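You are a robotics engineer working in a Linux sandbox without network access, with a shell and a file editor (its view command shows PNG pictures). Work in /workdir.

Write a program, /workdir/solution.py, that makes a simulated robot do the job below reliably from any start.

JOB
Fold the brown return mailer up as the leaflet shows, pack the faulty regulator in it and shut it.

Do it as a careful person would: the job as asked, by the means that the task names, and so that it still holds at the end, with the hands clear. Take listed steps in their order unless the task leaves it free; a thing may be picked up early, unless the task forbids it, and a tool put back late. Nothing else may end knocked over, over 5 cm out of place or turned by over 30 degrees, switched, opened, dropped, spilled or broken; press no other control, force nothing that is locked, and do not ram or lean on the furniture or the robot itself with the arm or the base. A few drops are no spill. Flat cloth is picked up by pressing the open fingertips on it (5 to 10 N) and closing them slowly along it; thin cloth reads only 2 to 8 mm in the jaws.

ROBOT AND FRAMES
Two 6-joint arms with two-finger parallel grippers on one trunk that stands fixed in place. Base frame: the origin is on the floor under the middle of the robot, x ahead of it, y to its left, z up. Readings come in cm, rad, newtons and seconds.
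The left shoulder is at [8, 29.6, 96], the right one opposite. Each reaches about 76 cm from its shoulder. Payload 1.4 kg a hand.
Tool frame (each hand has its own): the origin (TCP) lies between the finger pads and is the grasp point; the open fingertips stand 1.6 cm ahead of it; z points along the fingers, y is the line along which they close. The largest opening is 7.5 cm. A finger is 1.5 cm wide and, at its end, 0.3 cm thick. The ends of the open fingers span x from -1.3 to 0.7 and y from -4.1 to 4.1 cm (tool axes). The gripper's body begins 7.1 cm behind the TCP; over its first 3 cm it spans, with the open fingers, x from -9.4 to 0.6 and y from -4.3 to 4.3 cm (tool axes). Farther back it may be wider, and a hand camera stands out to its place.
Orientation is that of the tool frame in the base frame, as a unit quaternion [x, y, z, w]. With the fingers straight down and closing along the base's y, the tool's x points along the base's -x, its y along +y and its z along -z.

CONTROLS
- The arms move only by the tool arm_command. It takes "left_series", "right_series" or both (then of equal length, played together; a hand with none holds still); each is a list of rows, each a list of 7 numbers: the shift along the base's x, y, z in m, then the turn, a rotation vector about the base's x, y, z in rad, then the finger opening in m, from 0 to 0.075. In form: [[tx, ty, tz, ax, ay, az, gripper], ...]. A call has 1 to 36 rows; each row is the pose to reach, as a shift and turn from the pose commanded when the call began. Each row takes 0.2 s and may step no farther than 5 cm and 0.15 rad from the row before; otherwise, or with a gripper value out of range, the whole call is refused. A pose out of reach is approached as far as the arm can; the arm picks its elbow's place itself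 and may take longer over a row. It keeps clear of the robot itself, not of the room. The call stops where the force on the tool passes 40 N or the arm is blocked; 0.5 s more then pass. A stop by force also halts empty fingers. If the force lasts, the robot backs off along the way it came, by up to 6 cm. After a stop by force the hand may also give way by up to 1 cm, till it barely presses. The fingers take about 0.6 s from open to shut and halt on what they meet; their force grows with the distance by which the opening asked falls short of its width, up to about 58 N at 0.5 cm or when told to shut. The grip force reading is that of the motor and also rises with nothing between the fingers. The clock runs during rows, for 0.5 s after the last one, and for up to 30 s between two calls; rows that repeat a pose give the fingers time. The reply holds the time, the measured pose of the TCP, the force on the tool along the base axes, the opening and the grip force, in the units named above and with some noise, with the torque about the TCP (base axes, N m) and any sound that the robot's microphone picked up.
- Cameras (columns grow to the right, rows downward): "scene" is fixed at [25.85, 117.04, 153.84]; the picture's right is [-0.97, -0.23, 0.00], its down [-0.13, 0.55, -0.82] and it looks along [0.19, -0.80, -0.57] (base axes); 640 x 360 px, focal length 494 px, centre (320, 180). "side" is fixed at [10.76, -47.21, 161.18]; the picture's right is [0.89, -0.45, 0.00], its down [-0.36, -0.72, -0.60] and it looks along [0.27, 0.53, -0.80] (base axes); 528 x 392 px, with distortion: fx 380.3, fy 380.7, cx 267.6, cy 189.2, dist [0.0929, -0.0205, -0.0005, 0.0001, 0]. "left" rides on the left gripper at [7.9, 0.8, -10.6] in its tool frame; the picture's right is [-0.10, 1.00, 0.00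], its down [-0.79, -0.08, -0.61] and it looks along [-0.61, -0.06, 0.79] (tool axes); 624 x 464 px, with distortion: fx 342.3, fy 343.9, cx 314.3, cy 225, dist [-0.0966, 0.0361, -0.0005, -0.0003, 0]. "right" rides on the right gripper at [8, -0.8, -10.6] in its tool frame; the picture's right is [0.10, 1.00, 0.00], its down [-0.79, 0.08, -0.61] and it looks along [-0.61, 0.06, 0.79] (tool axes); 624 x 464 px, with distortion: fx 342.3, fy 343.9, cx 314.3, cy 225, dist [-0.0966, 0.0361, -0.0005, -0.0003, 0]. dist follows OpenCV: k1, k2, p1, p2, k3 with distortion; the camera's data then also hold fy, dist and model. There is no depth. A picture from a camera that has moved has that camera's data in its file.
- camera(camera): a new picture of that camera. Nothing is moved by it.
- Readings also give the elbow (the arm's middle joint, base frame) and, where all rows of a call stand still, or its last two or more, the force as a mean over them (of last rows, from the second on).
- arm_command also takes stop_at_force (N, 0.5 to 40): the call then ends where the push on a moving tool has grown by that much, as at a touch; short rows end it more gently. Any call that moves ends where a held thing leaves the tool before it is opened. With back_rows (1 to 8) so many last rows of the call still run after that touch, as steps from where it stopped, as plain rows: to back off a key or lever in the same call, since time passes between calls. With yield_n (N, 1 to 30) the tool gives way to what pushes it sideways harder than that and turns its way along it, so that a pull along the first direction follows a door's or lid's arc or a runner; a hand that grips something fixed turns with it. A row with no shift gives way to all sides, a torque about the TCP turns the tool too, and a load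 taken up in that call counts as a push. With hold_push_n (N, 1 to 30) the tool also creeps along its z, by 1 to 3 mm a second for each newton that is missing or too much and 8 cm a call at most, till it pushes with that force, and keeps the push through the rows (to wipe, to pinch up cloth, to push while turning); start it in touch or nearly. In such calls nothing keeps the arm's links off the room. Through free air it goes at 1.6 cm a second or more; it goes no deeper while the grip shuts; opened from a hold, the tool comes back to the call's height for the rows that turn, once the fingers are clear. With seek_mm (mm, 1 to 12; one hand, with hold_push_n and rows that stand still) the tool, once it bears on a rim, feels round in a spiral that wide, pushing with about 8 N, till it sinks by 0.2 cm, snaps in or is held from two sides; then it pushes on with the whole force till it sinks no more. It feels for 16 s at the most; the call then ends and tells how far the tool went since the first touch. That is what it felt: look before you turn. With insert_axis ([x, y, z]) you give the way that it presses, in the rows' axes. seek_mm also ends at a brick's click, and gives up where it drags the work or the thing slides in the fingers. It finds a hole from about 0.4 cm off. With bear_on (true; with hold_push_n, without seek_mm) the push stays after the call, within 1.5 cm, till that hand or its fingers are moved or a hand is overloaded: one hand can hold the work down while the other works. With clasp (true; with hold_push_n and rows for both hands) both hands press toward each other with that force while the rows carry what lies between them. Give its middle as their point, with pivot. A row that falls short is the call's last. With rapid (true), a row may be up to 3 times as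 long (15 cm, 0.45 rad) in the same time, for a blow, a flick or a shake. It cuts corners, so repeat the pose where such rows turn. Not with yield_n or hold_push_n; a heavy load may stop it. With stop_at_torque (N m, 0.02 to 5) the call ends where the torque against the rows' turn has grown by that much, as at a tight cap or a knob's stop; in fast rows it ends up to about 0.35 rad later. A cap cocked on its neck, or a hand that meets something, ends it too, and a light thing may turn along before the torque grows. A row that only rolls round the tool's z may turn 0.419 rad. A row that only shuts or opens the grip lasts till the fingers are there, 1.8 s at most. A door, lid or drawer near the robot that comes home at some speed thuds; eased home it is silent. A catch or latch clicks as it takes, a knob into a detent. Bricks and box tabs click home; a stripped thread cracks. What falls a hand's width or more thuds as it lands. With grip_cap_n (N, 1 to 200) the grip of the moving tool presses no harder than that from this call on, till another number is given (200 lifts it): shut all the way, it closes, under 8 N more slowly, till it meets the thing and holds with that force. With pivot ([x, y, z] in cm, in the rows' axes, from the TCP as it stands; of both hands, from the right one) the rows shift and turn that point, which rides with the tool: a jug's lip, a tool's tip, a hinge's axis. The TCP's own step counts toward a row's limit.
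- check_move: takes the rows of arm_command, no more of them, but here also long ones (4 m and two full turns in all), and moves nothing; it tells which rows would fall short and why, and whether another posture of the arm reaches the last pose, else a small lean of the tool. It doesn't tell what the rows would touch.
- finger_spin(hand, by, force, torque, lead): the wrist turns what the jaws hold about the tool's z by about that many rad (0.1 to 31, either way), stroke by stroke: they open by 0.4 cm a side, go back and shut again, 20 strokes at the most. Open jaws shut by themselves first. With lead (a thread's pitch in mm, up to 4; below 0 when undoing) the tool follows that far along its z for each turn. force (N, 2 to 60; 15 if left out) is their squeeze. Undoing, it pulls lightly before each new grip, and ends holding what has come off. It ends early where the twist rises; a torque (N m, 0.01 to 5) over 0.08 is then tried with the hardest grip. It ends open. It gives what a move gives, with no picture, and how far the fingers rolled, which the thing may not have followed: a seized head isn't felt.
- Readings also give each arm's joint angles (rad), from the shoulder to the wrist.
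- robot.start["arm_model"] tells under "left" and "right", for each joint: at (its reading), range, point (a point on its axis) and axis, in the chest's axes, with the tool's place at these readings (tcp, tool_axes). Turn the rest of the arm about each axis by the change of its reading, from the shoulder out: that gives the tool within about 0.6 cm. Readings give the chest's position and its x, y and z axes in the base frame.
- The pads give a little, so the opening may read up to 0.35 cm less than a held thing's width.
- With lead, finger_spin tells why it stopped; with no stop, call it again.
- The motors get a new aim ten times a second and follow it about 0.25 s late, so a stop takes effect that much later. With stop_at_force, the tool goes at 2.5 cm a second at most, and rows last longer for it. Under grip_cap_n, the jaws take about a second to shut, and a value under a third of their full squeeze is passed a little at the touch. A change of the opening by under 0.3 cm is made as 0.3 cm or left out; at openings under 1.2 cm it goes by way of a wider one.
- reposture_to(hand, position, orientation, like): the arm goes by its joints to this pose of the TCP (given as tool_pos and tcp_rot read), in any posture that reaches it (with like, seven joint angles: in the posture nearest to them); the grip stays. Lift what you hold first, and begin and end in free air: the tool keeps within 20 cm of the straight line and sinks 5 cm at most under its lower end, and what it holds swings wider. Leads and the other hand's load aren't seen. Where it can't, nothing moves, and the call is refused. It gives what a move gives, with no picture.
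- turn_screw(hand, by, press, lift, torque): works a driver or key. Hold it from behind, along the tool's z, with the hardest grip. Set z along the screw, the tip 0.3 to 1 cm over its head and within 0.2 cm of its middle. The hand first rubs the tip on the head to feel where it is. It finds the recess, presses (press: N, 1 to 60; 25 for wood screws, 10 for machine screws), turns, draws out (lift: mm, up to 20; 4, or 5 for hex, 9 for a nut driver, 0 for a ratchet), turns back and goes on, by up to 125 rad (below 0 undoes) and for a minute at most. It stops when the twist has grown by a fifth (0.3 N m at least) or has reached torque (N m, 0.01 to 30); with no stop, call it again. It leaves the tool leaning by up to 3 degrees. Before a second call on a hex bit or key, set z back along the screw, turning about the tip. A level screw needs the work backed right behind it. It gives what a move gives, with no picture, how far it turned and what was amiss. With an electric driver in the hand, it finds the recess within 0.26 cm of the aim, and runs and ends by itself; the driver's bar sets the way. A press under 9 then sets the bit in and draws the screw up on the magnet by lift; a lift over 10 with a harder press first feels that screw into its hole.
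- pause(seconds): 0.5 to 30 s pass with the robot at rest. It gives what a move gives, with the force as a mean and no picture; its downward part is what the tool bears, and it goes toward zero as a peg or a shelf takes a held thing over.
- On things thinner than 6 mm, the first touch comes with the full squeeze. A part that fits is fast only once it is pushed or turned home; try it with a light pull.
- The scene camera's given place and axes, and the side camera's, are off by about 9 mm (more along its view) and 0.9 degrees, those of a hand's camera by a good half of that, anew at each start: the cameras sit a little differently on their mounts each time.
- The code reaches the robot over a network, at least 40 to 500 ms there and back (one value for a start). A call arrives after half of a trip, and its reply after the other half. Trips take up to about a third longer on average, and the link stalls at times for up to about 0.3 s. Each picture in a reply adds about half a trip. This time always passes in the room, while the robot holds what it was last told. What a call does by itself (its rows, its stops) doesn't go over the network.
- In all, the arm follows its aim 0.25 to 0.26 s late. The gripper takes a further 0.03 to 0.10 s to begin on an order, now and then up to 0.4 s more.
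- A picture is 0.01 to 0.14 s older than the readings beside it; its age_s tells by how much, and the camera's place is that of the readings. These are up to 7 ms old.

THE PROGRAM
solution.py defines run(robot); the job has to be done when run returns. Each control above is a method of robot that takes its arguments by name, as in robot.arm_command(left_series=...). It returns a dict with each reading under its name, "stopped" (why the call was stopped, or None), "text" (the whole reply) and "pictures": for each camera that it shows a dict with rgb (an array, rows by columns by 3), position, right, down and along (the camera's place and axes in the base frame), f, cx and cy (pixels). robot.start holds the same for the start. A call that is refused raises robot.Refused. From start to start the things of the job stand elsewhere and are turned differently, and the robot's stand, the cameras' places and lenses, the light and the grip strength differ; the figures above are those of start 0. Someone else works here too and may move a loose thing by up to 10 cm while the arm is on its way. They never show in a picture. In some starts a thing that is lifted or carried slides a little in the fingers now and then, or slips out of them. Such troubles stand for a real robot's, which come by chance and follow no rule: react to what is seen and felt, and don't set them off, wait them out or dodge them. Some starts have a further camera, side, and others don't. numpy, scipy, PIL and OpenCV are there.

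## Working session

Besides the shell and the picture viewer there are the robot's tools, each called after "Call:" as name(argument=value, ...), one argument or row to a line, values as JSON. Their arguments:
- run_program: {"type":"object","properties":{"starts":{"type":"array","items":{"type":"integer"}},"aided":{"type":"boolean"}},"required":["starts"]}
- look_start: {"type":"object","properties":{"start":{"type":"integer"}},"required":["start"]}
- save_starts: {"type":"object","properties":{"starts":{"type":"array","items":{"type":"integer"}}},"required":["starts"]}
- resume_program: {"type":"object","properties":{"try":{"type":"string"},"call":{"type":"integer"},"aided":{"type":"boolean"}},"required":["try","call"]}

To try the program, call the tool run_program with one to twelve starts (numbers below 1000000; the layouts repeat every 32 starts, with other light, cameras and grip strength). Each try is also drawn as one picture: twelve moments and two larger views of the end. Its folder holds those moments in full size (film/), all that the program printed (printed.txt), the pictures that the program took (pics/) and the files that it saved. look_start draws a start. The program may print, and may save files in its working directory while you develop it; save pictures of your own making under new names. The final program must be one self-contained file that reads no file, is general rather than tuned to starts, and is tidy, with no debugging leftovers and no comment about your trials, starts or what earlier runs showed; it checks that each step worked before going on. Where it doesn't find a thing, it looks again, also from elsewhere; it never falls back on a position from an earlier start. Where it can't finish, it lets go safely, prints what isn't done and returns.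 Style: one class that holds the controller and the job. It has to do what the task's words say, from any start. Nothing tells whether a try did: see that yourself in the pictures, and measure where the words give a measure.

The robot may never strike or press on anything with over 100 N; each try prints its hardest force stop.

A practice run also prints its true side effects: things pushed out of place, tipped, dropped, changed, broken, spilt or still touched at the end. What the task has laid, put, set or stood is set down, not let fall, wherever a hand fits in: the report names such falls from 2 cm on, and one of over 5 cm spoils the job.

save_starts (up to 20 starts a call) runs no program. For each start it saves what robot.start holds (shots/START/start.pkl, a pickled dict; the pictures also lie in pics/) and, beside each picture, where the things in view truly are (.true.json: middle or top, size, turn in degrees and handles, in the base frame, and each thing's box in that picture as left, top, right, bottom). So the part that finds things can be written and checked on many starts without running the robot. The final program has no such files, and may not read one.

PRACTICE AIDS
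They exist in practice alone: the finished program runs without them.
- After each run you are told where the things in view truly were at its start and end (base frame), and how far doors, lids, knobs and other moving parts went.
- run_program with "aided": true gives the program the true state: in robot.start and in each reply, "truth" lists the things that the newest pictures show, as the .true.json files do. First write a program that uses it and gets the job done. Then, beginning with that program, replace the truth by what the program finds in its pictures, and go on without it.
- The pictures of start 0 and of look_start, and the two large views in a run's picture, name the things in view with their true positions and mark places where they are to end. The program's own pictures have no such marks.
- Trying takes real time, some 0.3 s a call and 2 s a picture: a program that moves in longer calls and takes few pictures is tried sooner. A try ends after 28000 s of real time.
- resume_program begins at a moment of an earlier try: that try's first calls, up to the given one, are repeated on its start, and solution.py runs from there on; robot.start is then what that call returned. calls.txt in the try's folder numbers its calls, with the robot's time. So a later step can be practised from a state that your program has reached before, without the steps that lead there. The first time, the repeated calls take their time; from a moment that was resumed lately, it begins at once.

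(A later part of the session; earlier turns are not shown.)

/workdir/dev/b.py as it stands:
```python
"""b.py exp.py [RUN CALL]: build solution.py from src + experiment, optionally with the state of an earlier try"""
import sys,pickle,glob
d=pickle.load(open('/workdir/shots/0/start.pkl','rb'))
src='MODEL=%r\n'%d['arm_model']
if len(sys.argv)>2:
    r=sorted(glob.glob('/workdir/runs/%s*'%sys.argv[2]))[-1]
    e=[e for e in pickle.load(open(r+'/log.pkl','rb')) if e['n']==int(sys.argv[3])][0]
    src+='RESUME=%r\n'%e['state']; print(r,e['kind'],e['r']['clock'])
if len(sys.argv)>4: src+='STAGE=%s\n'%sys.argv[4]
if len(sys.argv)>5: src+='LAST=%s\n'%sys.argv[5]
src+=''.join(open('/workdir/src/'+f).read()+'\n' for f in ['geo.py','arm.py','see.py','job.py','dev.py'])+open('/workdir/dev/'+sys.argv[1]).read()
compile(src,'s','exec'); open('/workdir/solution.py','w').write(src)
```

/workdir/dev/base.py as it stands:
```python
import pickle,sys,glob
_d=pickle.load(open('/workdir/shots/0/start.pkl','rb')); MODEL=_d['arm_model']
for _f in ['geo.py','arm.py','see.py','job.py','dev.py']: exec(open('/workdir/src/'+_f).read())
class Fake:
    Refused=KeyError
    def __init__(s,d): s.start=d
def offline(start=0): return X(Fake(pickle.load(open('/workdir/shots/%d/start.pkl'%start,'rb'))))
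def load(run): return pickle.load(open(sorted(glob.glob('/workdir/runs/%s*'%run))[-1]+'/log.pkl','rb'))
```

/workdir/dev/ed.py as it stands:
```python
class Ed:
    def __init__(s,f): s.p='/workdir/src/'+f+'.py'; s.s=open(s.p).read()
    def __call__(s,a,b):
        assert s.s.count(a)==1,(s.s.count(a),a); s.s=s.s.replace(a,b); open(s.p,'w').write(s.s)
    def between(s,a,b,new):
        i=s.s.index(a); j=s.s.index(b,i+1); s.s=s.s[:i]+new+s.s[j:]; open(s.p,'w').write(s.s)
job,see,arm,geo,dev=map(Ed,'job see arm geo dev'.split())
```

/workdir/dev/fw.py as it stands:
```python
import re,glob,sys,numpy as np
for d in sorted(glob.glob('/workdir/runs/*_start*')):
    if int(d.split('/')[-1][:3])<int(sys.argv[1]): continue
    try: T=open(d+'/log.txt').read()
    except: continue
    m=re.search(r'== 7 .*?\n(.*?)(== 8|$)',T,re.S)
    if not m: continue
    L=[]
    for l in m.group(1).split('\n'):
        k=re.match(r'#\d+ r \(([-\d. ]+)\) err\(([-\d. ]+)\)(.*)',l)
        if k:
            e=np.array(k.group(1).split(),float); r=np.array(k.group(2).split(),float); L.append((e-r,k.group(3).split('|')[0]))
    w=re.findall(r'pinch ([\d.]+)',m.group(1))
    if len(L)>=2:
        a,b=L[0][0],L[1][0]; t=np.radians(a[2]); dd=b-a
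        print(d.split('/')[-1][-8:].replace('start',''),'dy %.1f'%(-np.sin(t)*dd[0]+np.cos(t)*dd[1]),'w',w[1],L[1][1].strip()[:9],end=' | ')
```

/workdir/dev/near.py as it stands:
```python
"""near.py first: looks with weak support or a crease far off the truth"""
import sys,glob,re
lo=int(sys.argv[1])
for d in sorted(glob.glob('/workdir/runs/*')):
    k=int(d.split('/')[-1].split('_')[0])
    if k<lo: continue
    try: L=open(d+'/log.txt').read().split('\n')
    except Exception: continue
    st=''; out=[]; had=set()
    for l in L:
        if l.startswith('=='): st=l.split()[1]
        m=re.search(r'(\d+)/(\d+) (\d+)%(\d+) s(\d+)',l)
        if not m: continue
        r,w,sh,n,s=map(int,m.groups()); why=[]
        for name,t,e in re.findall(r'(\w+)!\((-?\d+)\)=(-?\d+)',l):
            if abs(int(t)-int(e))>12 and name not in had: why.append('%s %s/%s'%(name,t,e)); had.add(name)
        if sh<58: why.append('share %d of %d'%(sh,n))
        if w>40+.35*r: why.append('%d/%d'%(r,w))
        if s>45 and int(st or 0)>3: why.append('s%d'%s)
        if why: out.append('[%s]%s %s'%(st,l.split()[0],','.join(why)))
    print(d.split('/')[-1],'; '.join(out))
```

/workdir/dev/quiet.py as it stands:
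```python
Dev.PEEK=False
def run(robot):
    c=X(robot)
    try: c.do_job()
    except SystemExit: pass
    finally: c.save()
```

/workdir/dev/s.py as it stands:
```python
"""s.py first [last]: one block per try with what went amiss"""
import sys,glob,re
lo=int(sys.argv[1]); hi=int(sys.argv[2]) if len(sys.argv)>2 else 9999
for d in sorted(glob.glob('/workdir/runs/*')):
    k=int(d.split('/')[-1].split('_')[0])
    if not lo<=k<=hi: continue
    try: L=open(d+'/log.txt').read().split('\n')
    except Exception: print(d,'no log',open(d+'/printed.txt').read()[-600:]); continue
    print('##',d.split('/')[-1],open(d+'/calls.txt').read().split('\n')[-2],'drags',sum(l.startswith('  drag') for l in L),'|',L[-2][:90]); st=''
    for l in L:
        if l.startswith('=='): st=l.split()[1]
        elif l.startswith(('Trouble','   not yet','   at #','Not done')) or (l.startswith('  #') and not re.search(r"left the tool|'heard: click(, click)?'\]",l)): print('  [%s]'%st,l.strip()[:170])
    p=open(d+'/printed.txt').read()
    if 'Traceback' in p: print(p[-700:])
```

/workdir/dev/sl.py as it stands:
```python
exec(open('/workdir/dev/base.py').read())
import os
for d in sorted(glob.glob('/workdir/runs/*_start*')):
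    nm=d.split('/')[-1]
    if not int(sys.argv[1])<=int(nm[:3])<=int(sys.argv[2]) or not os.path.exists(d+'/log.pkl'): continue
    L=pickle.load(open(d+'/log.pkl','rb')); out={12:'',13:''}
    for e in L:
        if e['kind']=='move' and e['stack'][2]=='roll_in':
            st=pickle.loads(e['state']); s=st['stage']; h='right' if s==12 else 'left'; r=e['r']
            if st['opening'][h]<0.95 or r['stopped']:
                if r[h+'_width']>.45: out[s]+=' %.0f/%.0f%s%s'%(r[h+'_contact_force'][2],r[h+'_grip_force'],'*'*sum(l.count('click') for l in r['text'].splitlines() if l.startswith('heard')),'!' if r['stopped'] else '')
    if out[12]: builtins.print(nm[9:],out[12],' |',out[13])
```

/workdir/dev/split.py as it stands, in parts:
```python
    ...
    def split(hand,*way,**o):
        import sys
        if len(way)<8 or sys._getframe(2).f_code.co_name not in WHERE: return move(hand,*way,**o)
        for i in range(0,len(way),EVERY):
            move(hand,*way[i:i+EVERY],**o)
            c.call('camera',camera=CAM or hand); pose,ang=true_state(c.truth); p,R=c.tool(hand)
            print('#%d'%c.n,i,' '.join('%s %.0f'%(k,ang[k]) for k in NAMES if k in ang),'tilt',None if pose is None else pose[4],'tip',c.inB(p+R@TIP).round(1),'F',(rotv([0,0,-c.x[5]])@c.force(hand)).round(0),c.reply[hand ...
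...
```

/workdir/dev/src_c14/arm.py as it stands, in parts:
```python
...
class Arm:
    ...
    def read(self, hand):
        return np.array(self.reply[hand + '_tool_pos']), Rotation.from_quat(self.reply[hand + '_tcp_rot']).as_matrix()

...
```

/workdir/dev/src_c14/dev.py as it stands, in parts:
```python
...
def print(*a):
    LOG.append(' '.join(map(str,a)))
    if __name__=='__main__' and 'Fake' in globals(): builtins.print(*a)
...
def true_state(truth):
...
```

```bash
cd /workdir; sed -i "s|out\[s\]+=' %.0f/%.0f%s%s'%(r\[h+'_contact_force'\]\[2\],r\[h+'_grip_force'\],|out[s]+=' %.0f/%.0f/%.0f%s%s'%(r[h+'_contact_force'][2],r[h+'_grip_force'],100*r[h+'_width'],|" dev/sl.py; python3 dev/sl.py 103 109 | grep -v "^102" | cut -c1-200
```

```text
89  4/6/87 -8/32/87 8/31/87 17/32/87 24/32/90**  |  7/10/93 -2/31/90**
91  4/17/89 -7/6/92 7/8/95**  |  6/11/92 0/30/89 25/30/89**
92  9/12/90 -1/7/93 11/8/96**  |  10/11/102 -7/6/93 11/7/93**
93  5/9/92 -8/32/88 11/31/88 24/32/88**  |  10/23/88 -3/8/92 14/31/88**
94  4/27/88 0/10/92 13/11/92**  |  5/24/88 -9/8/90 7/10/92 21/15/92**
95  5/8/94**  |  3/19/88 -1/8/92 12/9/94**
100  4/12/91 -7/34/88**  |  10/20/88 -8/8/91 11/8/93**
101  6/24/88 0/28/88 20/27/88 26/28/88 28/28/90**  |  6/28/87 -3/10/92 15/11/94**
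96  3/49/84 -7/10/91 7/10/91 12/12/91**  |  5/28/87 -8/10/91 8/11/95**
97  4/12/91 -2/6/92 9/7/94**  |  4/7/92 -10/32/86 10/32/88 27/33/88 16/32/88**!
98  6/10/99 -1/8/92 10/9/92**  |  8/23/88 -9/8/95 9/8/95**
99  7/14/102 -1/8/96 8/6/92**  |  8/46/86 -2/6/92 13/7/96**
103  5/32/88 -0/10/92**  |  3/7/92 -11/33/88 13/33/88 28/34/88 15/34/88**!
104  10/29/87 1/10/90 12/11/93**  |  9/42/84 -2/11/90 16/12/93**
105  4/43/87 -9/33/87 8/33/87 16/32/87 25/33/87 -9/8/90 5/9/93 15/31/87 23/32/87 -0/5/93 10/5/96**  |  8/43/87 -9/28/90**
106  5/10/92 1/7/95 9/5/95 14/10/95**  |  6/46/85 -8/32/88 24/32/88 31/32/88**
107  4/20/90 -8/7/90 8/8/93**  |  1/17/90 -9/8/93 4/9/93 13/9/96**
108  5/29/87 -3/10/90 8/10/92 13/11/92**  |  4/12/90 -2/32/90 22/33/90 35/33/90**
109  4/8/92 -0/31/88 14/31/88**  |  6/13/91 -8/6/94 12/7/95**
110  2/8/90 -8/32/90**  |  -3/7/93 -9/32/86 21/32/86 26/32/90 35/34/90**
111  4/18/89 0/34/86 12/34/86 21/34/87 26/34/87 -0/32/89**  |  7/23/88 -3/8/92 15/14/93**
112  5/50/84 -8/34/86 13/34/86 21/34/86 27/34/86 -0/37/88**  |  1/13/90 -9/7/92 11/8/96**
134  7/9/98 -1/31/89**  |  8/11/92 -10/30/89**
119  4/27/87 0/8/90 11/10/93**  |  2/18/90 -9/8/93 6/9/93 12/9/93**
122  9/24/88 -8/8/90 8/10/92 17/15/90**  |  12/20/88 -2/34/88**
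126  5/22/87 -0/8/90 9/9/93**  |  6/24/87 0/12/96 15/12/96 19/27/87 27/29/90**
130  6/44/87 -9/10/92 7/10/92 15/11/94**  |  12/9/100 -8/6/94 8/6/95**
140  5/40/85 -6/11/92 9/11/92 15/12/95**  |  1/20/88 -3/8/92 13/8/95**
143  3/36/87 -0/11/92 11/10/92**  |  15/27/87 -2/8/92 16/12/97**
```

```bash
cd /workdir; cat > dev/tp.py <<'E'
exec(open('/workdir/dev/base.py').read())
import os
for d in sorted(glob.glob('/workdir/runs/*_start*')):
    nm=d.split('/')[-1]
    if not int(sys.argv[1])<=int(nm[:3])<=int(sys.argv[2]) or not os.path.exists(d+'/log.pkl'): continue
    L=pickle.load(open(d+'/log.pkl','rb')); out=''; c=offline()
    for e in L:
        if e['kind']=='move' and e['stack'][2]=='peel_tuck':
            r=e['r']; st=pickle.loads(e['state'])
            if r['left_width']<7: out+=' %.0f/%.0f/%.2f'%(r['left_contact_force'][2],r['left_grip_force'],r['left_width'])
        if e['kind']=='pic' and e['stack'][2]=='peel_tuck': out+=' => %s |'%true_state(e['truth'])[1].get('tuck')
    if out: builtins.print(nm[9:],out)
E
python3 dev/tp.py 101 109
```

```text
79  24/0/6.53 24/10/5.60 10/0/4.16 => 16.3 |
80  26/0/6.53 26/7/5.55 13/5/4.25 => 22.9 |
81  24/0/6.70 22/10/5.61 13/5/4.25 => 23.1 |
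82  21/0/6.53 23/9/5.59 12/0/4.31 => 20.0 |
83  27/0/6.50 26/11/5.47 13/3/4.32 => 23.9 |
84  23/0/6.55 25/10/5.46 14/0/4.10 => 19.2 |
85  19/0/6.56 18/11/5.47 11/0/4.39 => 17.7 |
86  26/0/6.57 25/9/5.40 15/0/4.35 => 15.0 |
87  26/0/6.58 28/13/5.45 14/4/4.23 => 24.4 |
88  25/0/6.59 26/9/5.59 10/0/4.16 => 18.6 |
89  22/0/6.51 24/10/5.43 11/0/4.11 => 18.2 |
90  28/0/6.54 26/12/5.40 14/4/4.22 => 23.1 |
89  24/0/6.51 23/8/5.55 14/2/4.26 => 22.8 |
91  23/0/6.56 23/12/5.27 13/3/4.32 => 22.5 |
92  21/0/6.54 22/10/5.36 12/0/4.19 => 18.4 |
93  22/0/6.54 24/11/5.50 9/0/4.20 => 21.1 |
94  26/0/6.61 26/10/5.50 14/4/4.24 => 24.0 |
95  25/0/6.61 25/12/5.44 12/0/4.18 => 6.3 | 23/0/6.56 24/11/5.34 13/5/4.27 => 26.9 |
100  24/0/6.56 23/14/5.22 13/0/4.29 => 12.2 |
101  23/0/6.56 24/8/5.54 14/0/4.22 => 24.8 |
96  21/0/6.54 20/10/5.05 12/0/4.41 => 8.6 | 22/0/6.57 21/9/5.17 14/3/4.22 => 28.2 |
97  22/0/6.58 20/12/5.51 12/1/4.30 => 23.1 |
98  26/0/6.53 24/10/5.47 13/2/4.28 => 23.6 |
99  21/0/6.53 21/11/5.25 12/1/4.32 => 23.0 |
102  23/0/6.57 24/11/5.31 12/0/4.23 => 15.7 |
103  26/0/6.56 25/11/5.48 11/0/4.18 => 19.8 |
104  25/0/6.54 24/12/5.37 14/7/4.26 => 24.3 |
105  26/0/6.54 24/11/5.46 14/8/4.25 => 24.1 |
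106  25/0/6.56 26/10/5.44 12/3/4.28 => 23.3 |
107  27/0/6.57 26/10/5.36 14/4/4.28 => 23.2 |
108  24/0/6.58 24/11/5.49 13/0/4.40 => 17.5 |
109  24/0/6.57 24/9/5.54 13/4/4.24 => 23.8 |
110  24/0/6.53 23/11/5.47 11/0/4.22 => 13.3 |
111  26/0/6.62 26/12/5.48 13/0/4.40 => 7.0 | 26/0/6.58 25/10/5.40 12/3/4.29 => 26.3 |
112  26/0/6.54 27/8/5.40 12/0/4.20 => 20.1 |
134  26/0/6.57 26/10/5.48 14/2/4.31 => 23.4 |
119  25/0/6.57 25/12/5.52 13/0/4.20 => 18.5 |
122  25/0/6.58 22/13/5.37 11/0/4.25 => 17.8 |
126  24/0/6.54 23/8/5.39 14/7/4.25 => 22.9 |
130  27/0/6.54 27/8/5.53 13/2/4.23 => 24.4 |
140  24/0/6.56 23/11/5.37 13/4/4.25 => 22.6 |
143  23/0/6.55 24/8/5.54 12/4/4.26 => 23.7 |
```

```bash
cd /workdir; cat > dev/e1.py <<'E'
exec(open('/workdir/dev/ed.py').read())
job("for opening in (0.8, 0.7, 0.9, 0.75):","for opening in (0.89, 0.8, 0.7, 0.89):")
E
python3 dev/e1.py
python3 dev/b.py quiet.py
```

```text
(no output)
```

Call:
run_program(
  starts=[113,114,115,116,117,118],
  aided=true,
)

```text
start 113: the program ran to its end; ended at 1124 s after 401 calls; force stops 0; side effects: none; picture: runs/113_start113/film.png
truly, at the start (base frame, cm): brown return mailer middle [40.9, 6.8, 74.1], turned -77.0 degrees; faulty regulator middle [54.7, -33.8, 76.0], turned 29.0 degrees; brown return mailer inside top [41.3, 6.9, 74.3], turned -77.0 degrees; brown return mailer left front ear middle [30.3, 16.0, 74.1], turned to -0.0 degrees (shut 90.0, open 0.0); brown return mailer front wall middle [32.8, 4.9, 74.1], turned to 0.0 degrees (shut 90.0, open 0.0); brown return mailer left outer wall middle [38.1, 18.5, 74.1], turned to -0.0 degrees (shut 90.0, open 0.0); brown return mailer left wall top middle [37.4, 21.4, 74.1], turned to 0.0 degrees (shut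 90.0, open 0.0); brown return mailer left inner wall middle [36.8, 24.2, 74.1], turned to 0.0 degrees (shut 90.0, open 0.0); brown return mailer left back ear middle [46.2, 19.8, 74.1], turned to 0.0 degrees (shut 90.0, open 0.0); brown return mailer back wall middle [49.0, 8.7, 74.1], turned to -0.0 degrees (shut 90.0, open 0.0); brown return mailer right front ear middle [35.6, -6.3, 74.1], turned to -0.0 degrees (shut 90.0, open 0.0); brown return mailer right outer wall middle [43.7, -4.9, 74.1], turned to -0.0 degrees (shut 90.0, open 0.0); brown return mailer right wall top middle [44.4, -7.8, 74.1], turned to 0.0 degrees (shut 90.0, open 0.0); brown return mailer left lid wing middle [54.7, 20.5, 74.1], turned to 0.0 degrees (shut 90.0, open 0.0); regulator tray middle [54.4, -33.9, 74.7], turned 29.0 degrees; brown return mailer right back ear middle [51.5, -2.5, 74.1], turned to 0.0 degrees (shut 90.0, open 0.0)
truly, at the end (base frame, cm): brown return mailer middle [39.2, 12.2, 74.1], turned -85.0 degrees; faulty regulator middle [39.8, 12.5, 75.9], turned 98.0 degrees; brown return mailer inside top [39.6, 12.2, 74.3], turned -85.0 degrees; brown return mailer left wall top middle [38.5, 21.2, 79.5], turned to 89.2 degrees (shut 90.0, open 0.0); regulator tray middle [54.4, -33.9, 74.7], turned 29.0 degrees; brown return mailer left front ear middle [35.3, 20.9, 76.7], turned to 89.5 degrees (shut 90.0, open 0.0); brown return mailer left outer wall middle [38.5, 21.5, 76.8], turned to 89.5 degrees (shut 90.0, open 0.0); brown return mailer left inner wall middle [38.5, 20.8, 76.9], turned to 90.0 degrees (shut 90.0, open 0.0); brown return mailer left lid wing middle [38.6, 20.3, 77.3], turned to 92.5 degrees (shut 90.0, open 0.0); brown return mailer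 left back ear middle [41.6, 21.5, 76.6], turned to 89.5 degrees (shut 90.0, open 0.0); brown return mailer lid middle [39.3, 12.2, 79.2], turned to 91.0 degrees (shut 90.0, open 0.0); brown return mailer front wall middle [33.6, 11.7, 76.8], turned to 89.1 degrees (shut 90.0, open 0.0); brown return mailer tuck flap middle [33.9, 11.8, 76.7], turned to 88.5 degrees (shut 90.0, open 0.0); brown return mailer back wall middle [44.8, 12.7, 76.8], turned to 91.4 degrees (shut 90.0, open 0.0)
truly, parts that move: brown return mailer left front ear turns from 90 (shut) to 0 (open) degrees: -0 at the start, -0 to 164.4 on the way, 89.5 at the end; brown return mailer front wall turns from 90 (shut) to 0 (open) degrees: 0 at the start, 0 to 95.3 on the way, 89.1 at the end; brown return mailer left outer wall turns from 90 (shut) to 0 (open) degrees: -0 at the start, -0 to 90.5 on the way, 89.5 at the end; brown return mailer left wall top turns from 90 (shut) to 0 (open) degrees: 0 at the start, 0 to 98.2 on the way, 89.2 at the end; brown return mailer left inner wall turns from 90 (shut) to 0 (open) degrees: 0 at the start, 0 to 110.8 on the way, 90 at the end; brown return mailer left back ear turns from 90 (shut) to 0 (open) degrees: 0 at the start, -51.9 to 146.2 on the way, 89.5 at the end; brown return mailer back wall turns from 90 (shut) to 0 (open) degrees: -0 at the start, -0.1 to 152.7 on the way, 91.4 at the end; brown return mailer right front ear turns from 90 (shut) to 0 (open) degrees: -0 at the start, -0 to 159.6 on the way, 89.5 at the end
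20 401 The regulator is packed and the mailer is shut.

start 114: the program ran to its end; ended at 1143 s after 424 calls; force stops 0; side effects: none; picture: runs/113_start114/film.png
truly, at the start (base frame, cm): brown return mailer middle [42.5, 12.3, 74.1], turned -110.0 degrees; faulty regulator middle [53.0, -15.9, 76.0], turned 98.0 degrees; brown return mailer inside top [42.8, 12.1, 74.3], turned -110.0 degrees; brown return mailer left front ear middle [38.8, 25.8, 74.1], turned to -0.0 degrees (shut 90.0, open 0.0); brown return mailer front wall middle [34.7, 15.1, 74.1], turned to 0.0 degrees (shut 90.0, open 0.0); brown return mailer left outer wall middle [46.7, 23.5, 74.1], turned to -0.0 degrees (shut 90.0, open 0.0); brown return mailer left wall top middle [47.7, 26.3, 74.1], turned to 0.0 degrees (shut 90.0, open 0.0); brown return mailer left inner wall middle [48.7, 29.0, 74.1], turned to 0.0 degrees (shut 90.0, open 0.0); brown return mailer right front ear middle [30.8, 4.4, 74.1], turned to -0.0 degrees (shut 90.0, open 0.0); brown return mailer left back ear middle [54.1, 20.2, 74.1], turned to 0.0 degrees (shut 90.0, open 0.0); brown return mailer back wall middle [50.3, 9.4, 74.1], turned to -0.0 degrees (shut 90.0, open 0.0); brown return mailer right outer wall middle [38.3, 1.0, 74.1], turned to -0.0 degrees (shut 90.0, open 0.0); brown return mailer right wall top middle [37.3, -1.8, 74.1], turned to 0.0 degrees (shut 90.0, open 0.0); brown return mailer right inner wall middle [36.2, -4.5, 74.1], turned to 0.0 degrees (shut 90.0, open 0.0); brown return mailer right back ear middle [46.1, -1.3, 74.1], turned to 0.0 degrees (shut 90.0, open 0.0); brown return mailer left lid wing middle [61.5, 16.0, 74.1], turned to 0.0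 degrees (shut 90.0, open 0.0)
truly, at the end (base frame, cm): brown return mailer middle [40.6, 9.7, 74.1], turned -90.0 degrees; brown return mailer inside top [41.0, 9.7, 74.3], turned -90.0 degrees; brown return mailer left wall top middle [40.6, 18.7, 79.4], turned to 92.1 degrees (shut 90.0, open 0.0); brown return mailer left front ear middle [37.4, 18.7, 76.7], turned to 89.5 degrees (shut 90.0, open 0.0); brown return mailer left outer wall middle [40.6, 19.0, 76.8], turned to 89.5 degrees (shut 90.0, open 0.0); brown return mailer left inner wall middle [40.6, 18.3, 76.8], turned to 87.1 degrees (shut 90.0, open 0.0); brown return mailer left lid wing middle [40.6, 17.8, 77.3], turned to 92.9 degrees (shut 90.0, open 0.0); brown return mailer left back ear middle [43.7, 18.7, 76.6], turned to 89.5 degrees (shut 90.0, open 0.0); regulator tray middle [53.1, -16.3, 74.7], turned 98.0 degrees; brown return mailer front wall middle [35.0, 9.6, 76.8], turned to 89.2 degrees (shut 90.0, open 0.0); brown return mailer lid middle [40.7, 9.7, 79.2], turned to 91.1 degrees (shut 90.0, open 0.0); brown return mailer tuck flap middle [35.3, 9.6, 76.7], turned to 88.4 degrees (shut 90.0, open 0.0)
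truly, parts that move: brown return mailer left front ear turns from 90 (shut) to 0 (open) degrees: -0 at the start, -0 to 162.3 on the way, 89.5 at the end; brown return mailer front wall turns from 90 (shut) to 0 (open) degrees: 0 at the start, 0 to 91.5 on the way, 89.2 at the end; brown return mailer left outer wall turns from 90 (shut) to 0 (open) degrees: -0 at the start, -0.1 to 90.5 on the way, 89.5 at the end; brown return mailer left wall top turns from 90 (shut) to 0 (open) degrees: 0 at the start, 0 to 98.7 on the way, 92.1 at the end; brown return mailer left inner wall turns from 90 (shut) to 0 (open) degrees: 0 at the start, 0 to 106.5 on the way, 87.1 at the end; brown return mailer right front ear turns from 90 (shut) to 0 (open) degrees: -0 at the start, -0 to 159.1 on the way, 89.5 at the end; brown return mailer left back ear turns from 90 (shut) to 0 (open) degrees: 0 at the start, -49.2 to 148 on the way, 89.5 at the end; brown return mailer back wall turns from 90 (shut) to 0 (open) degrees: -0 at the start, -0.1 to 151.9 on the way, 91.3 at the end
20 424 The regulator is packed and the mailer is shut.

start 115: the program ran to its end; ended at 1155 s after 457 calls; force stops 1, the hardest at 43 N; side effects: none; picture: runs/113_start115/film.png
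truly, at the start (base frame, cm): brown return mailer middle [49.5, 19.9, 74.1], turned -32.0 degrees; faulty regulator middle [53.4, -25.6, 76.0], turned -50.0 degrees; brown return mailer inside top [49.7, 20.3, 74.3], turned -32.0 degrees; brown return mailer left front ear middle [35.4, 19.2, 74.1], turned to -0.0 degrees (shut 90.0, open 0.0); brown return mailer left wall top middle [36.9, 28.0, 74.1], turned to 0.0 degrees (shut 90.0, open 0.0); brown return mailer left inner wall middle [34.4, 29.6, 74.1], turned to 0.0 degrees (shut 90.0, open 0.0); brown return mailer left outer wall middle [39.4, 26.4, 74.1], turned to -0.0 degrees (shut 90.0, open 0.0); brown return mailer left back ear middle [44.2, 33.0, 74.1], turned to 0.0 degrees (shut 90.0, open 0.0); brown return mailer front wall middle [45.0, 13.0, 74.1], turned to 0.0 degrees (shut 90.0, open 0.0); brown return mailer back wall middle [54.0, 27.0, 74.1], turned to -0.0 degrees (shut 90.0, open 0.0); regulator tray middle [53.1, -25.3, 74.7], turned -50.0 degrees; brown return mailer left lid wing middle [49.9, 39.3, 74.1], turned to 0.0 degrees (shut 90.0, open 0.0); brown return mailer right front ear middle [54.8, 6.9, 74.1], turned to -0.0 degrees (shut 90.0, open 0.0); brown return mailer lid middle [58.3, 33.8, 74.1], turned to -0.0 degrees (shut 90.0, open 0.0); brown return mailer right outer wall middle [59.6, 13.5, 74.1], turned to -0.0 degrees (shut 90.0, open 0.0); brown return mailer right back ear middle [63.6, 20.7, 74.1], turned to 0.0 degrees (shut 90.0, open 0.0)
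truly, at the end (base frame, cm): brown return mailer middle [39.5, 12.1, 74.1], turned -91.0 degrees; faulty regulator middle [39.9, 11.7, 75.9], turned 89.0 degrees; brown return mailer inside top [39.9, 12.1, 74.3], turned -91.0 degrees; brown return mailer left wall top middle [39.7, 21.2, 79.4], turned to 93.1 degrees (shut 90.0, open 0.0); brown return mailer left front ear middle [36.5, 21.2, 76.7], turned to 89.5 degrees (shut 90.0, open 0.0); brown return mailer left outer wall middle [39.7, 21.5, 76.8], turned to 89.5 degrees (shut 90.0, open 0.0); brown return mailer left inner wall middle [39.7, 20.8, 76.8], turned to 86.1 degrees (shut 90.0, open 0.0); brown return mailer left lid wing middle [39.7, 20.2, 77.3], turned to 93.2 degrees (shut 90.0, open 0.0); brown return mailer left back ear middle [42.8, 21.1, 76.6], turned to 89.5 degrees (shut 90.0, open 0.0); regulator tray middle [53.1, -25.3, 74.7], turned -50.0 degrees; brown return mailer lid middle [39.6, 12.1, 79.2], turned to 91.0 degrees (shut 90.0, open 0.0); brown return mailer front wall middle [33.9, 12.2, 76.8], turned to 89.1 degrees (shut 90.0, open 0.0); brown return mailer tuck flap middle [34.2, 12.2, 76.7], turned to 88.5 degrees (shut 90.0, open 0.0); brown return mailer back wall middle [45.1, 12.0, 76.8], turned to 91.4 degrees (shut 90.0, open 0.0)
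truly, parts that move: brown return mailer left front ear turns from 90 (shut) to 0 (open) degrees: -0 at the start, -0 to 165.4 on the way, 89.5 at the end; brown return mailer left wall top turns from 90 (shut) to 0 (open) degrees: 0 at the start, 0 to 98.9 on the way, 93.1 at the end; brown return mailer left inner wall turns from 90 (shut) to 0 (open) degrees: 0 at the start, 0 to 110.3 on the way, 86.1 at the end; brown return mailer left outer wall turns from 90 (shut) to 0 (open) degrees: -0 at the start, -0.2 to 90.5 on the way, 89.5 at the end; brown return mailer left back ear turns from 90 (shut) to 0 (open) degrees: 0 at the start, -45.7 to 149.5 on the way, 89.5 at the end; brown return mailer front wall turns from 90 (shut) to 0 (open) degrees: 0 at the start, 0 to 98.9 on the way, 89.1 at the end; brown return mailer back wall turns from 90 (shut) to 0 (open) degrees: -0 at the start, -0 to 151 on the way, 91.4 at the end; brown return mailer left lid wing turns from 90 (shut) to 0 (open) degrees: 0 at the start, 0 to 156.4 on the way, 93.2 at the end
20 457 The regulator is packed and the mailer is shut.

start 116: the program ran to its end; ended at 1027 s after 402 calls; force stops 0; side effects: none; picture: runs/113_start116/film.png
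truly, at the start (base frame, cm): brown return mailer middle [46.5, 22.1, 74.1], turned -34.0 degrees; faulty regulator middle [60.0, -11.6, 76.0], turned 126.0 degrees; brown return mailer inside top [46.7, 22.5, 74.3], turned -34.0 degrees; brown return mailer left wall top middle [34.1, 30.6, 74.1], turned to -0.0 degrees (shut 90.0, open 0.0); brown return mailer left inner wall middle [31.7, 32.2, 74.1], turned to -0.0 degrees (shut 90.0, open 0.0); brown return mailer left outer wall middle [36.6, 28.9, 74.1], turned to -0.0 degrees (shut 90.0, open 0.0); brown return mailer left front ear middle [32.4, 21.9, 74.1], turned to -0.0 degrees (shut 90.0, open 0.0); brown return mailer left back ear middle [41.6, 35.3, 74.1], turned to 0.0 degrees (shut 90.0, open 0.0); brown return mailer front wall middle [41.8, 15.3, 74.1], turned to 0.0 degrees (shut 90.0, open 0.0); brown return mailer back wall middle [51.2, 29.0, 74.1], turned to -0.0 degrees (shut 90.0, open 0.0); brown return mailer left lid wing middle [47.5, 41.5, 74.1], turned to 0.0 degrees (shut 90.0, open 0.0); brown return mailer lid middle [55.8, 35.7, 74.1], turned to -0.0 degrees (shut 90.0, open 0.0); brown return mailer right outer wall middle [56.4, 15.3, 74.1], turned to -0.0 degrees (shut 90.0, open 0.0); brown return mailer right front ear middle [51.3, 8.9, 74.1], turned to -0.0 degrees (shut 90.0, open 0.0); brown return mailer right back ear middle [60.6, 22.4, 74.1], turned to 0.0 degrees (shut 90.0, open 0.0); brown return mailer tuck flap middle [60.2, 42.1, 74.1], turned to -0.0 degrees (shut 90.0, open 0.0)
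truly, at the end (base frame, cm): brown return mailer middle [41.1, 12.5, 74.1], turned -84.0 degrees; faulty regulator middle [41.7, 11.9, 75.9], turned -105.0 degrees; brown return mailer inside top [41.5, 12.5, 74.3], turned -84.0 degrees; brown return mailer left wall top middle [40.1, 21.5, 79.4], turned to 92.4 degrees (shut 90.0, open 0.0); brown return mailer left front ear middle [37.0, 21.1, 76.7], turned to 89.5 degrees (shut 90.0, open 0.0); brown return mailer left outer wall middle [40.1, 21.8, 76.8], turned to 89.5 degrees (shut 90.0, open 0.0); brown return mailer left inner wall middle [40.2, 21.1, 76.8], turned to 86.8 degrees (shut 90.0, open 0.0); brown return mailer left lid wing middle [40.2, 20.6, 77.3], turned to 92.9 degrees (shut 90.0, open 0.0); brown return mailer left back ear middle [43.3, 21.8, 76.6], turned to 89.5 degrees (shut 90.0, open 0.0); brown return mailer lid middle [41.1, 12.5, 79.2], turned to 91.1 degrees (shut 90.0, open 0.0); brown return mailer front wall middle [35.4, 11.9, 76.8], turned to 89.1 degrees (shut 90.0, open 0.0); brown return mailer tuck flap middle [35.7, 12.0, 76.7], turned to 88.5 degrees (shut 90.0, open 0.0); brown return mailer back wall middle [46.6, 13.1, 76.8], turned to 91.3 degrees (shut 90.0, open 0.0)
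truly, parts that move: brown return mailer left wall top turns from 90 (shut) to 0 (open) degrees: -0 at the start, -0 to 98.1 on the way, 92.4 at the end; brown return mailer left inner wall turns from 90 (shut) to 0 (open) degrees: -0 at the start, -0 to 109.2 on the way, 86.8 at the end; brown return mailer left outer wall turns from 90 (shut) to 0 (open) degrees: -0 at the start, -0.2 to 90.5 on the way, 89.5 at the end; brown return mailer left front ear turns from 90 (shut) to 0 (open) degrees: -0 at the start, -0 to 161.7 on the way, 89.5 at the end; brown return mailer left back ear turns from 90 (shut) to 0 (open) degrees: 0 at the start, -49.4 to 149 on the way, 89.5 at the end; brown return mailer front wall turns from 90 (shut) to 0 (open) degrees: 0 at the start, 0 to 91.4 on the way, 89.1 at the end; brown return mailer back wall turns from 90 (shut) to 0 (open) degrees: -0 at the start, -0.1 to 151.9 on the way, 91.3 at the end; brown return mailer left lid wing turns from 90 (shut) to 0 (open) degrees: 0 at the start, 0 to 156.1 on the way, 92.9 at the end
20 402 The regulator is packed and the mailer is shut.

start 117: the program ran to its end; ended at 1124 s after 378 calls; force stops 0; side effects: none; picture: runs/113_start117/film.png
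truly, at the start (base frame, cm): brown return mailer middle [44.0, 16.5, 74.1], turned -2.0 degrees; faulty regulator middle [47.3, -27.8, 76.0], turned 5.0 degrees; brown return mailer inside top [44.0, 16.9, 74.3], turned -2.0 degrees; brown return mailer left outer wall middle [32.0, 16.8, 74.1], turned to -0.0 degrees (shut 90.0, open 0.0); brown return mailer left back ear middle [32.8, 25.0, 74.1], turned to 0.0 degrees (shut 90.0, open 0.0); brown return mailer left wall top middle [29.0, 16.9, 74.1], turned to 0.0 degrees (shut 90.0, open 0.0); brown return mailer left inner wall middle [26.1, 17.0, 74.1], turned to 0.0 degrees (shut 90.0, open 0.0); brown return mailer back wall middle [44.2, 24.8, 74.1], turned to -0.0 degrees (shut 90.0, open 0.0); brown return mailer left front ear middle [32.3, 8.6, 74.1], turned to -0.0 degrees (shut 90.0, open 0.0); brown return mailer left lid wing middle [34.3, 33.3, 74.1], turned to 0.0 degrees (shut 90.0, open 0.0); brown return mailer front wall middle [43.8, 8.2, 74.1], turned to 0.0 degrees (shut 90.0, open 0.0); brown return mailer lid middle [44.4, 32.9, 74.1], turned to -0.0 degrees (shut 90.0, open 0.0); brown return mailer right back ear middle [55.7, 24.4, 74.1], turned to 0.0 degrees (shut 90.0, open 0.0); brown return mailer right outer wall middle [56.0, 16.2, 74.1], turned to -0.0 degrees (shut 90.0, open 0.0); brown return mailer tuck flap middle [44.6, 40.7, 74.1], turned to -0.0 degrees (shut 90.0, open 0.0); brown return mailer right lid wing middle [54.6, 32.8, 74.1], turned to 0.0 degrees (shut 90.0, open 0.0)
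truly, at the end (base frame, cm): brown return mailer middle [41.0, 10.6, 74.1], turned -88.0 degrees; faulty regulator middle [41.5, 10.8, 75.9], turned 94.0 degrees; brown return mailer inside top [41.4, 10.6, 74.3], turned -88.0 degrees; regulator tray middle [46.9, -27.8, 74.7], turned 5.0 degrees; brown return mailer left wall top middle [40.6, 19.6, 79.4], turned to 92.1 degrees (shut 90.0, open 0.0); brown return mailer left front ear middle [37.4, 19.5, 76.7], turned to 89.5 degrees (shut 90.0, open 0.0); brown return mailer left outer wall middle [40.6, 19.9, 76.8], turned to 89.5 degrees (shut 90.0, open 0.0); brown return mailer left inner wall middle [40.7, 19.2, 76.8], turned to 87.2 degrees (shut 90.0, open 0.0); brown return mailer left lid wing middle [40.7, 18.6, 77.3], turned to 94.7 degrees (shut 90.0, open 0.0); brown return mailer left back ear middle [43.8, 19.7, 76.6], turned to 89.5 degrees (shut 90.0, open 0.0); brown return mailer lid middle [41.0, 10.6, 79.2], turned to 91.0 degrees (shut 90.0, open 0.0); brown return mailer front wall middle [35.3, 10.4, 76.8], turned to 89.1 degrees (shut 90.0, open 0.0); brown return mailer tuck flap middle [35.6, 10.4, 76.7], turned to 88.5 degrees (shut 90.0, open 0.0); brown return mailer back wall middle [46.5, 10.8, 76.8], turned to 91.4 degrees (shut 90.0, open 0.0)
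truly, parts that move: brown return mailer left outer wall turns from 90 (shut) to 0 (open) degrees: -0 at the start, -0 to 90.5 on the way, 89.5 at the end; brown return mailer left back ear turns from 90 (shut) to 0 (open) degrees: 0 at the start, -52.4 to 149.8 on the way, 89.5 at the end; brown return mailer left wall top turns from 90 (shut) to 0 (open) degrees: 0 at the start, 0 to 98.8 on the way, 92.1 at the end; brown return mailer left inner wall turns from 90 (shut) to 0 (open) degrees: 0 at the start, 0 to 110.6 on the way, 87.2 at the end; brown return mailer back wall turns from 90 (shut) to 0 (open) degrees: -0 at the start, -0 to 152.8 on the way, 91.4 at the end; brown return mailer left front ear turns from 90 (shut) to 0 (open) degrees: -0 at the start, -0 to 165 on the way, 89.5 at the end; brown return mailer left lid wing turns from 90 (shut) to 0 (open) degrees: 0 at the start, 0 to 158.9 on the way, 94.7 at the end; brown return mailer front wall turns from 90 (shut) to 0 (open) degrees: 0 at the start, 0 to 95.5 on the way, 89.1 at the end
20 378 The regulator is packed and the mailer is shut.

start 118: the program ran to its end; ended at 1237 s after 452 calls; force stops 1, the hardest at 50 N; side effects: none; picture: runs/113_start118/film.png
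truly, at the start (base frame, cm): brown return mailer middle [39.6, 12.2, 74.1], turned -113.0 degrees; faulty regulator middle [41.7, -22.3, 76.0], turned 58.0 degrees; brown return mailer inside top [40.0, 12.1, 74.3], turned -113.0 degrees; brown return mailer front wall middle [32.0, 15.4, 74.1], turned to 0.0 degrees (shut 90.0, open 0.0); brown return mailer right front ear middle [27.6, 4.8, 74.1], turned to -0.0 degrees (shut 90.0, open 0.0); brown return mailer right outer wall middle [35.0, 1.1, 74.1], turned to -0.0 degrees (shut 90.0, open 0.0); brown return mailer right wall top middle [33.8, -1.6, 74.1], turned to 0.0 degrees (shut 90.0, open 0.0); brown return mailer left front ear middle [36.5, 25.9, 74.1], turned to -0.0 degrees (shut 90.0, open 0.0); brown return mailer right inner wall middle [32.7, -4.3, 74.1], turned to 0.0 degrees (shut 90.0, open 0.0); brown return mailer back wall middle [47.3, 9.0, 74.1], turned to -0.0 degrees (shut 90.0, open 0.0); brown return mailer left outer wall middle [44.2, 23.3, 74.1], turned to -0.0 degrees (shut 90.0, open 0.0); brown return mailer right back ear middle [42.7, -1.5, 74.1], turned to 0.0 degrees (shut 90.0, open 0.0); brown return mailer left wall top middle [45.4, 26.1, 74.1], turned to 0.0 degrees (shut 90.0, open 0.0); brown return mailer left back ear middle [51.5, 19.7, 74.1], turned to 0.0 degrees (shut 90.0, open 0.0); brown return mailer left inner wall middle [46.5, 28.8, 74.1], turned to 0.0 degrees (shut 90.0, open 0.0); brown return mailer lid middle [54.8, 5.9, 74.1], turned to -0.0 degrees (shut 90.0, open 0.0)
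truly, at the end (base frame, cm): brown return mailer middle [39.5, 11.9, 74.1], turned -86.0 degrees; faulty regulator middle [39.8, 12.2, 75.9], turned 95.0 degrees; brown return mailer inside top [39.9, 12.0, 74.3], turned -86.0 degrees; regulator tray middle [41.5, -22.6, 74.7], turned 58.0 degrees; brown return mailer left wall top middle [38.9, 20.9, 79.4], turned to 91.7 degrees (shut 90.0, open 0.0); brown return mailer left front ear middle [35.7, 20.7, 76.7], turned to 89.5 degrees (shut 90.0, open 0.0); brown return mailer left outer wall middle [38.9, 21.3, 76.8], turned to 89.5 degrees (shut 90.0, open 0.0); brown return mailer left inner wall middle [38.9, 20.6, 76.8], turned to 87.5 degrees (shut 90.0, open 0.0); brown return mailer left lid wing middle [39.0, 20.0, 77.3], turned to 93.2 degrees (shut 90.0, open 0.0); brown return mailer left back ear middle [42.0, 21.1, 76.6], turned to 89.5 degrees (shut 90.0, open 0.0); brown return mailer lid middle [39.5, 11.9, 79.2], turned to 91.0 degrees (shut 90.0, open 0.0); brown return mailer front wall middle [33.8, 11.6, 76.8], turned to 89.1 degrees (shut 90.0, open 0.0); brown return mailer tuck flap middle [34.1, 11.6, 76.7], turned to 88.5 degrees (shut 90.0, open 0.0); brown return mailer back wall middle [45.1, 12.3, 76.8], turned to 91.4 degrees (shut 90.0, open 0.0)
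truly, parts that move: brown return mailer front wall turns from 90 (shut) to 0 (open) degrees: 0 at the start, 0 to 95.1 on the way, 89.1 at the end; brown return mailer right front ear turns from 90 (shut) to 0 (open) degrees: -0 at the start, -0 to 156.2 on the way, 89.5 at the end; brown return mailer right outer wall turns from 90 (shut) to 0 (open) degrees: -0 at the start, -0 to 90.5 on the way, 89.5 at the end; brown return mailer right wall top turns from 90 (shut) to 0 (open) degrees: 0 at the start, -0.1 to 99.3 on the way, 92.2 at the end; brown return mailer left front ear turns from 90 (shut) to 0 (open) degrees: -0 at the start, -0 to 165.9 on the way, 89.5 at the end; brown return mailer right inner wall turns from 90 (shut) to 0 (open) degrees: 0 at the start, 0 to 110.4 on the way, 87 at the end; brown return mailer back wall turns from 90 (shut) to 0 (open) degrees: -0 at the start, -0 to 153.3 on the way, 91.4 at the end; brown return mailer left outer wall turns from 90 (shut) to 0 (open) degrees: -0 at the start, -0 to 90.5 on the way, 89.5 at the end
20 452 The regulator is packed and the mailer is shut.
```

```bash
cd /workdir; python3 dev/s.py 113 | cut -c1-200; python3 dev/near.py 113 | cut -c1-220; python3 dev/fw.py 113; echo; python3 dev/sl.py 113 113
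```

```text
## 113_start113 401 1124.3 s arm_command drags 3 | The regulator is packed and the mailer is shut.
## 113_start114 424 1142.8 s arm_command drags 5 | The regulator is packed and the mailer is shut.
## 113_start115 457 1154.7 s arm_command drags 6 | The regulator is packed and the mailer is shut.
  [13] #311 ['heard: click, click', 'stopped in row 4 (left hand): the force on the tool passed its limit at 43 N (the readings are from after the ']
  [13] Trouble while rolling in a side wall: stopped in row 4 (left hand): the force on the tool passed its limit at 43 N (the readings are from after the stop); the commanded p
  [13] at #311 <lambda>>lock_side>roll_in>move>go
## 113_start116 402 1026.5 s arm_command drags 3 | The regulator is packed and the mailer is shut.
  [14] #300 ['the right forearm leant on something, up to 7 N']
  [14] #301 ['the right forearm leant on something, up to 6 N']
## 113_start117 378 1123.8 s arm_command drags 1 | The regulator is packed and the mailer is shut.
## 113_start118 452 1236.9 s arm_command drags 5 | The regulator is packed and the mailer is shut.
  [13] #296 ['stopped in row 3 (left hand): the force on the tool passed its limit at 50 N (the readings are from after the ']
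  [13] Trouble while rolling in a side wall: stopped in row 3 (left hand): the force on the tool passed its limit at 50 N (the readings are from after the stop); the commanded p
  [13] at #296 <lambda>>lock_side>roll_in>move>go
113_start113 
113_start114 
113_start115 
113_start116 [17]#341 share 48 of 70
113_start117 
113_start118 [13]#302 topL 78/92; [13]#311 innerL 101/67
113 dy 0.1 w 0.52 front 55  | 114 dy 0.6 w 0.51 front 52  | 115 dy -0.5 w 0.43 front 57  | 116 dy -1.3 w 0.39 front 48  | 117 dy -0.1 w 0.43 front 56  | 118 dy -0.3 w 0.59 front 55  | 
113  10/12/96 0/1/100! 5/3/96**  |  2/43/84 -10/6/96 9/7/96 9/6/96**
114  5/12/92 -7/6/95**  |  2/24/88 -1/57/88**!
115  8/8/97 0/9/97 12/9/97 12/10/101 14/10/101 -1/5/94 7/6/94**  |  7/42/86 0/50/86! 26/50/86 18/50/86**!
116  7/26/88 -0/55/87**!  |  4/13/90 -9/7/93 10/7/93**
117  7/39/87 -1/4/112! 12/8/96**  |  9/22/87 -0/7/96! 10/7/96**
118  5/17/89 -1/6/93 12/7/96**  |  2/18/89 -2/50/85! 18/50/85 29/51/85 16/50/85! -1/7/93**
```

```bash
cd /workdir; python3 - <<'E'
exec(open('/workdir/dev/base.py').read())
for run,h,s in (('113_start118','left',13),('113_start114','left',13),('113_start113','right',12)):
  for e in load(run):
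    if e['kind']=='move' and 'roll_in' in e['stack'][:4] and 'approach' not in e['stack'] and 'hold_front' not in e['stack']:
        st=pickle.loads(e['state']); r=e['r']
        if st['stage']==s and e['n']<400: builtins.print(e['n'],e['stack'][:3],r['clock'],'asked %.2f'%st['opening'][h],'w',r[h+'_width'],'g',r[h+'_grip_force'],'Fz',r[h+'_contact_force'][2],'z',r[h+'_tool_pos'][2],(r['stopped'] or '')[:70],[l for l in r['text'].splitlines() if l.startswith('heard')])
  builtins.print()
E
```

```text
285 ['go', 'roll_in', 'lock_side'] 744.2 asked 0.00 w 0.0 g 34.5 Fz 4.0 z 76.1  []
286 ['go', 'move', 'roll_in'] 745.5 asked 0.00 w 0.0 g 34.6 Fz -2.3 z 76.02  []
288 ['go', 'move', 'roll_in'] 747.6 asked 0.00 w 0.0 g 34.3 Fz -3.0 z 75.95  []
289 ['go', 'move', 'roll_in'] 754.7 asked 3.70 w 3.7 g 0.2 Fz 4.3 z 77.45  []
290 ['wait', 'roll_in', 'lock_side'] 775.4 asked 3.70 w 3.7 g 0.3 Fz 3.0 z 77.41  []
291 ['go', 'move', 'roll_in'] 777.7 asked 0.80 w 0.89 g 17.5 Fz 2.3 z 76.56  []
292 ['go', 'move', 'roll_in'] 780.1 asked 0.85 w 0.85 g 49.9 Fz -2.0 z 77.71 stopped in row 7 (left hand): the held thing left the tool; the comman []
293 ['go', 'go', 'move'] 781.0 asked 0.89 w 0.85 g 50.0 Fz -9.1 z 77.82  []
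294 ['go', 'move', 'roll_in'] 784.1 asked 0.89 w 0.85 g 50.1 Fz 18.1 z 77.25  []
295 ['go', 'move', 'roll_in'] 785.7 asked 0.89 w 0.85 g 50.7 Fz 29.1 z 76.88  []
296 ['go', 'move', 'roll_in'] 787.0 asked 0.85 w 0.85 g 49.7 Fz 16.1 z 77.26 stopped in row 3 (left hand): the force on the tool passed its limit a []
324 ['go', 'move', 'roll_in'] 854.8 asked 3.70 w 3.74 g 0.1 Fz 1.1 z 77.34  []
325 ['wait', 'roll_in', 'lock_side'] 875.5 asked 3.70 w 3.74 g 0.0 Fz 0.9 z 77.3  []
326 ['go', 'move', 'roll_in'] 877.8 asked 0.80 w 0.93 g 7.1 Fz -0.7 z 76.27  ['heard: click, click']
327 ['go', 'move', 'release'] 880.5 asked 3.20 w 3.22 g 0.0 Fz -2.6 z 83.49  []

284 ['go', 'roll_in', 'lock_side'] 739.3 asked 0.00 w 0.0 g 43.6 Fz 2.0 z 76.37  []
285 ['go', 'move', 'roll_in'] 740.6 asked 0.00 w 0.0 g 43.5 Fz -0.6 z 76.41  []
287 ['go', 'move', 'roll_in'] 742.8 asked 0.00 w 0.0 g 43.6 Fz -2.5 z 76.35  []
288 ['go', 'move', 'roll_in'] 749.3 asked 3.70 w 3.67 g 1.3 Fz 4.9 z 78.15  []
289 ['wait', 'roll_in', 'lock_side'] 770.0 asked 3.70 w 3.67 g 0.3 Fz 3.7 z 78.12  []
290 ['go', 'move', 'roll_in'] 772.3 asked 0.80 w 0.88 g 24.2 Fz 2.1 z 77.22  []
291 ['go', 'move', 'roll_in'] 774.9 asked 0.88 w 0.88 g 57.2 Fz -1.1 z 78.65 stopped in row 7 (left hand): the held thing left the tool; the comman ['heard: click, click']
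292 ['go', 'go', 'move'] 775.8 asked 0.89 w 0.88 g 57.1 Fz -7.1 z 78.67  []
293 ['go', 'move', 'release'] 778.5 asked 3.20 w 3.2 g 0.0 Fz -1.0 z 85.61  []

224 ['go', 'move', 'square_back_wall'] 590.5 asked 6.00 w 6.0 g 0.2 Fz -2.8 z 86.01  []
225 ['wait', 'square_back_wall', 'roll_in'] 596.2 asked 6.00 w 6.0 g 0.1 Fz -1.2 z 86.0  []
226 ['go', 'move', 'square_back_wall'] 598.8 asked 6.00 w 6.0 g 0.1 Fz -2.9 z 89.66  []
230 ['go', 'roll_in', 'lock_side'] 607.5 asked 0.00 w 0.0 g 39.0 Fz 2.9 z 76.39  []
231 ['go', 'move', 'roll_in'] 608.9 asked 0.00 w 0.0 g 38.7 Fz 1.6 z 76.48  []
233 ['go', 'move', 'roll_in'] 610.6 asked 0.00 w 0.0 g 38.6 Fz 0.6 z 76.35  []
234 ['go', 'move', 'roll_in'] 618.0 asked 3.70 w 3.68 g 0.3 Fz 4.2 z 78.67  []
235 ['wait', 'roll_in', 'lock_side'] 638.7 asked 3.70 w 3.68 g 0.9 Fz 3.1 z 78.58  []
236 ['go', 'move', 'roll_in'] 641.1 asked 0.80 w 0.96 g 11.7 Fz 9.5 z 77.86  []
237 ['go', 'move', 'roll_in'] 643.4 asked 1.00 w 1.0 g 0.6 Fz 0.0 z 78.54 stopped in row 7 (right hand): the held thing left the tool; the comma []
238 ['go', 'go', 'move'] 644.4 asked 0.89 w 0.96 g 2.5 Fz -3.7 z 78.66  []
239 ['go', 'move', 'roll_in'] 647.8 asked 0.89 w 0.96 g 3.1 Fz 4.9 z 77.81  ['heard: click, click']
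240 ['go', 'move', 'release'] 650.3 asked 3.20 w 3.24 g 0.1 Fz -1.0 z 85.12  []
```

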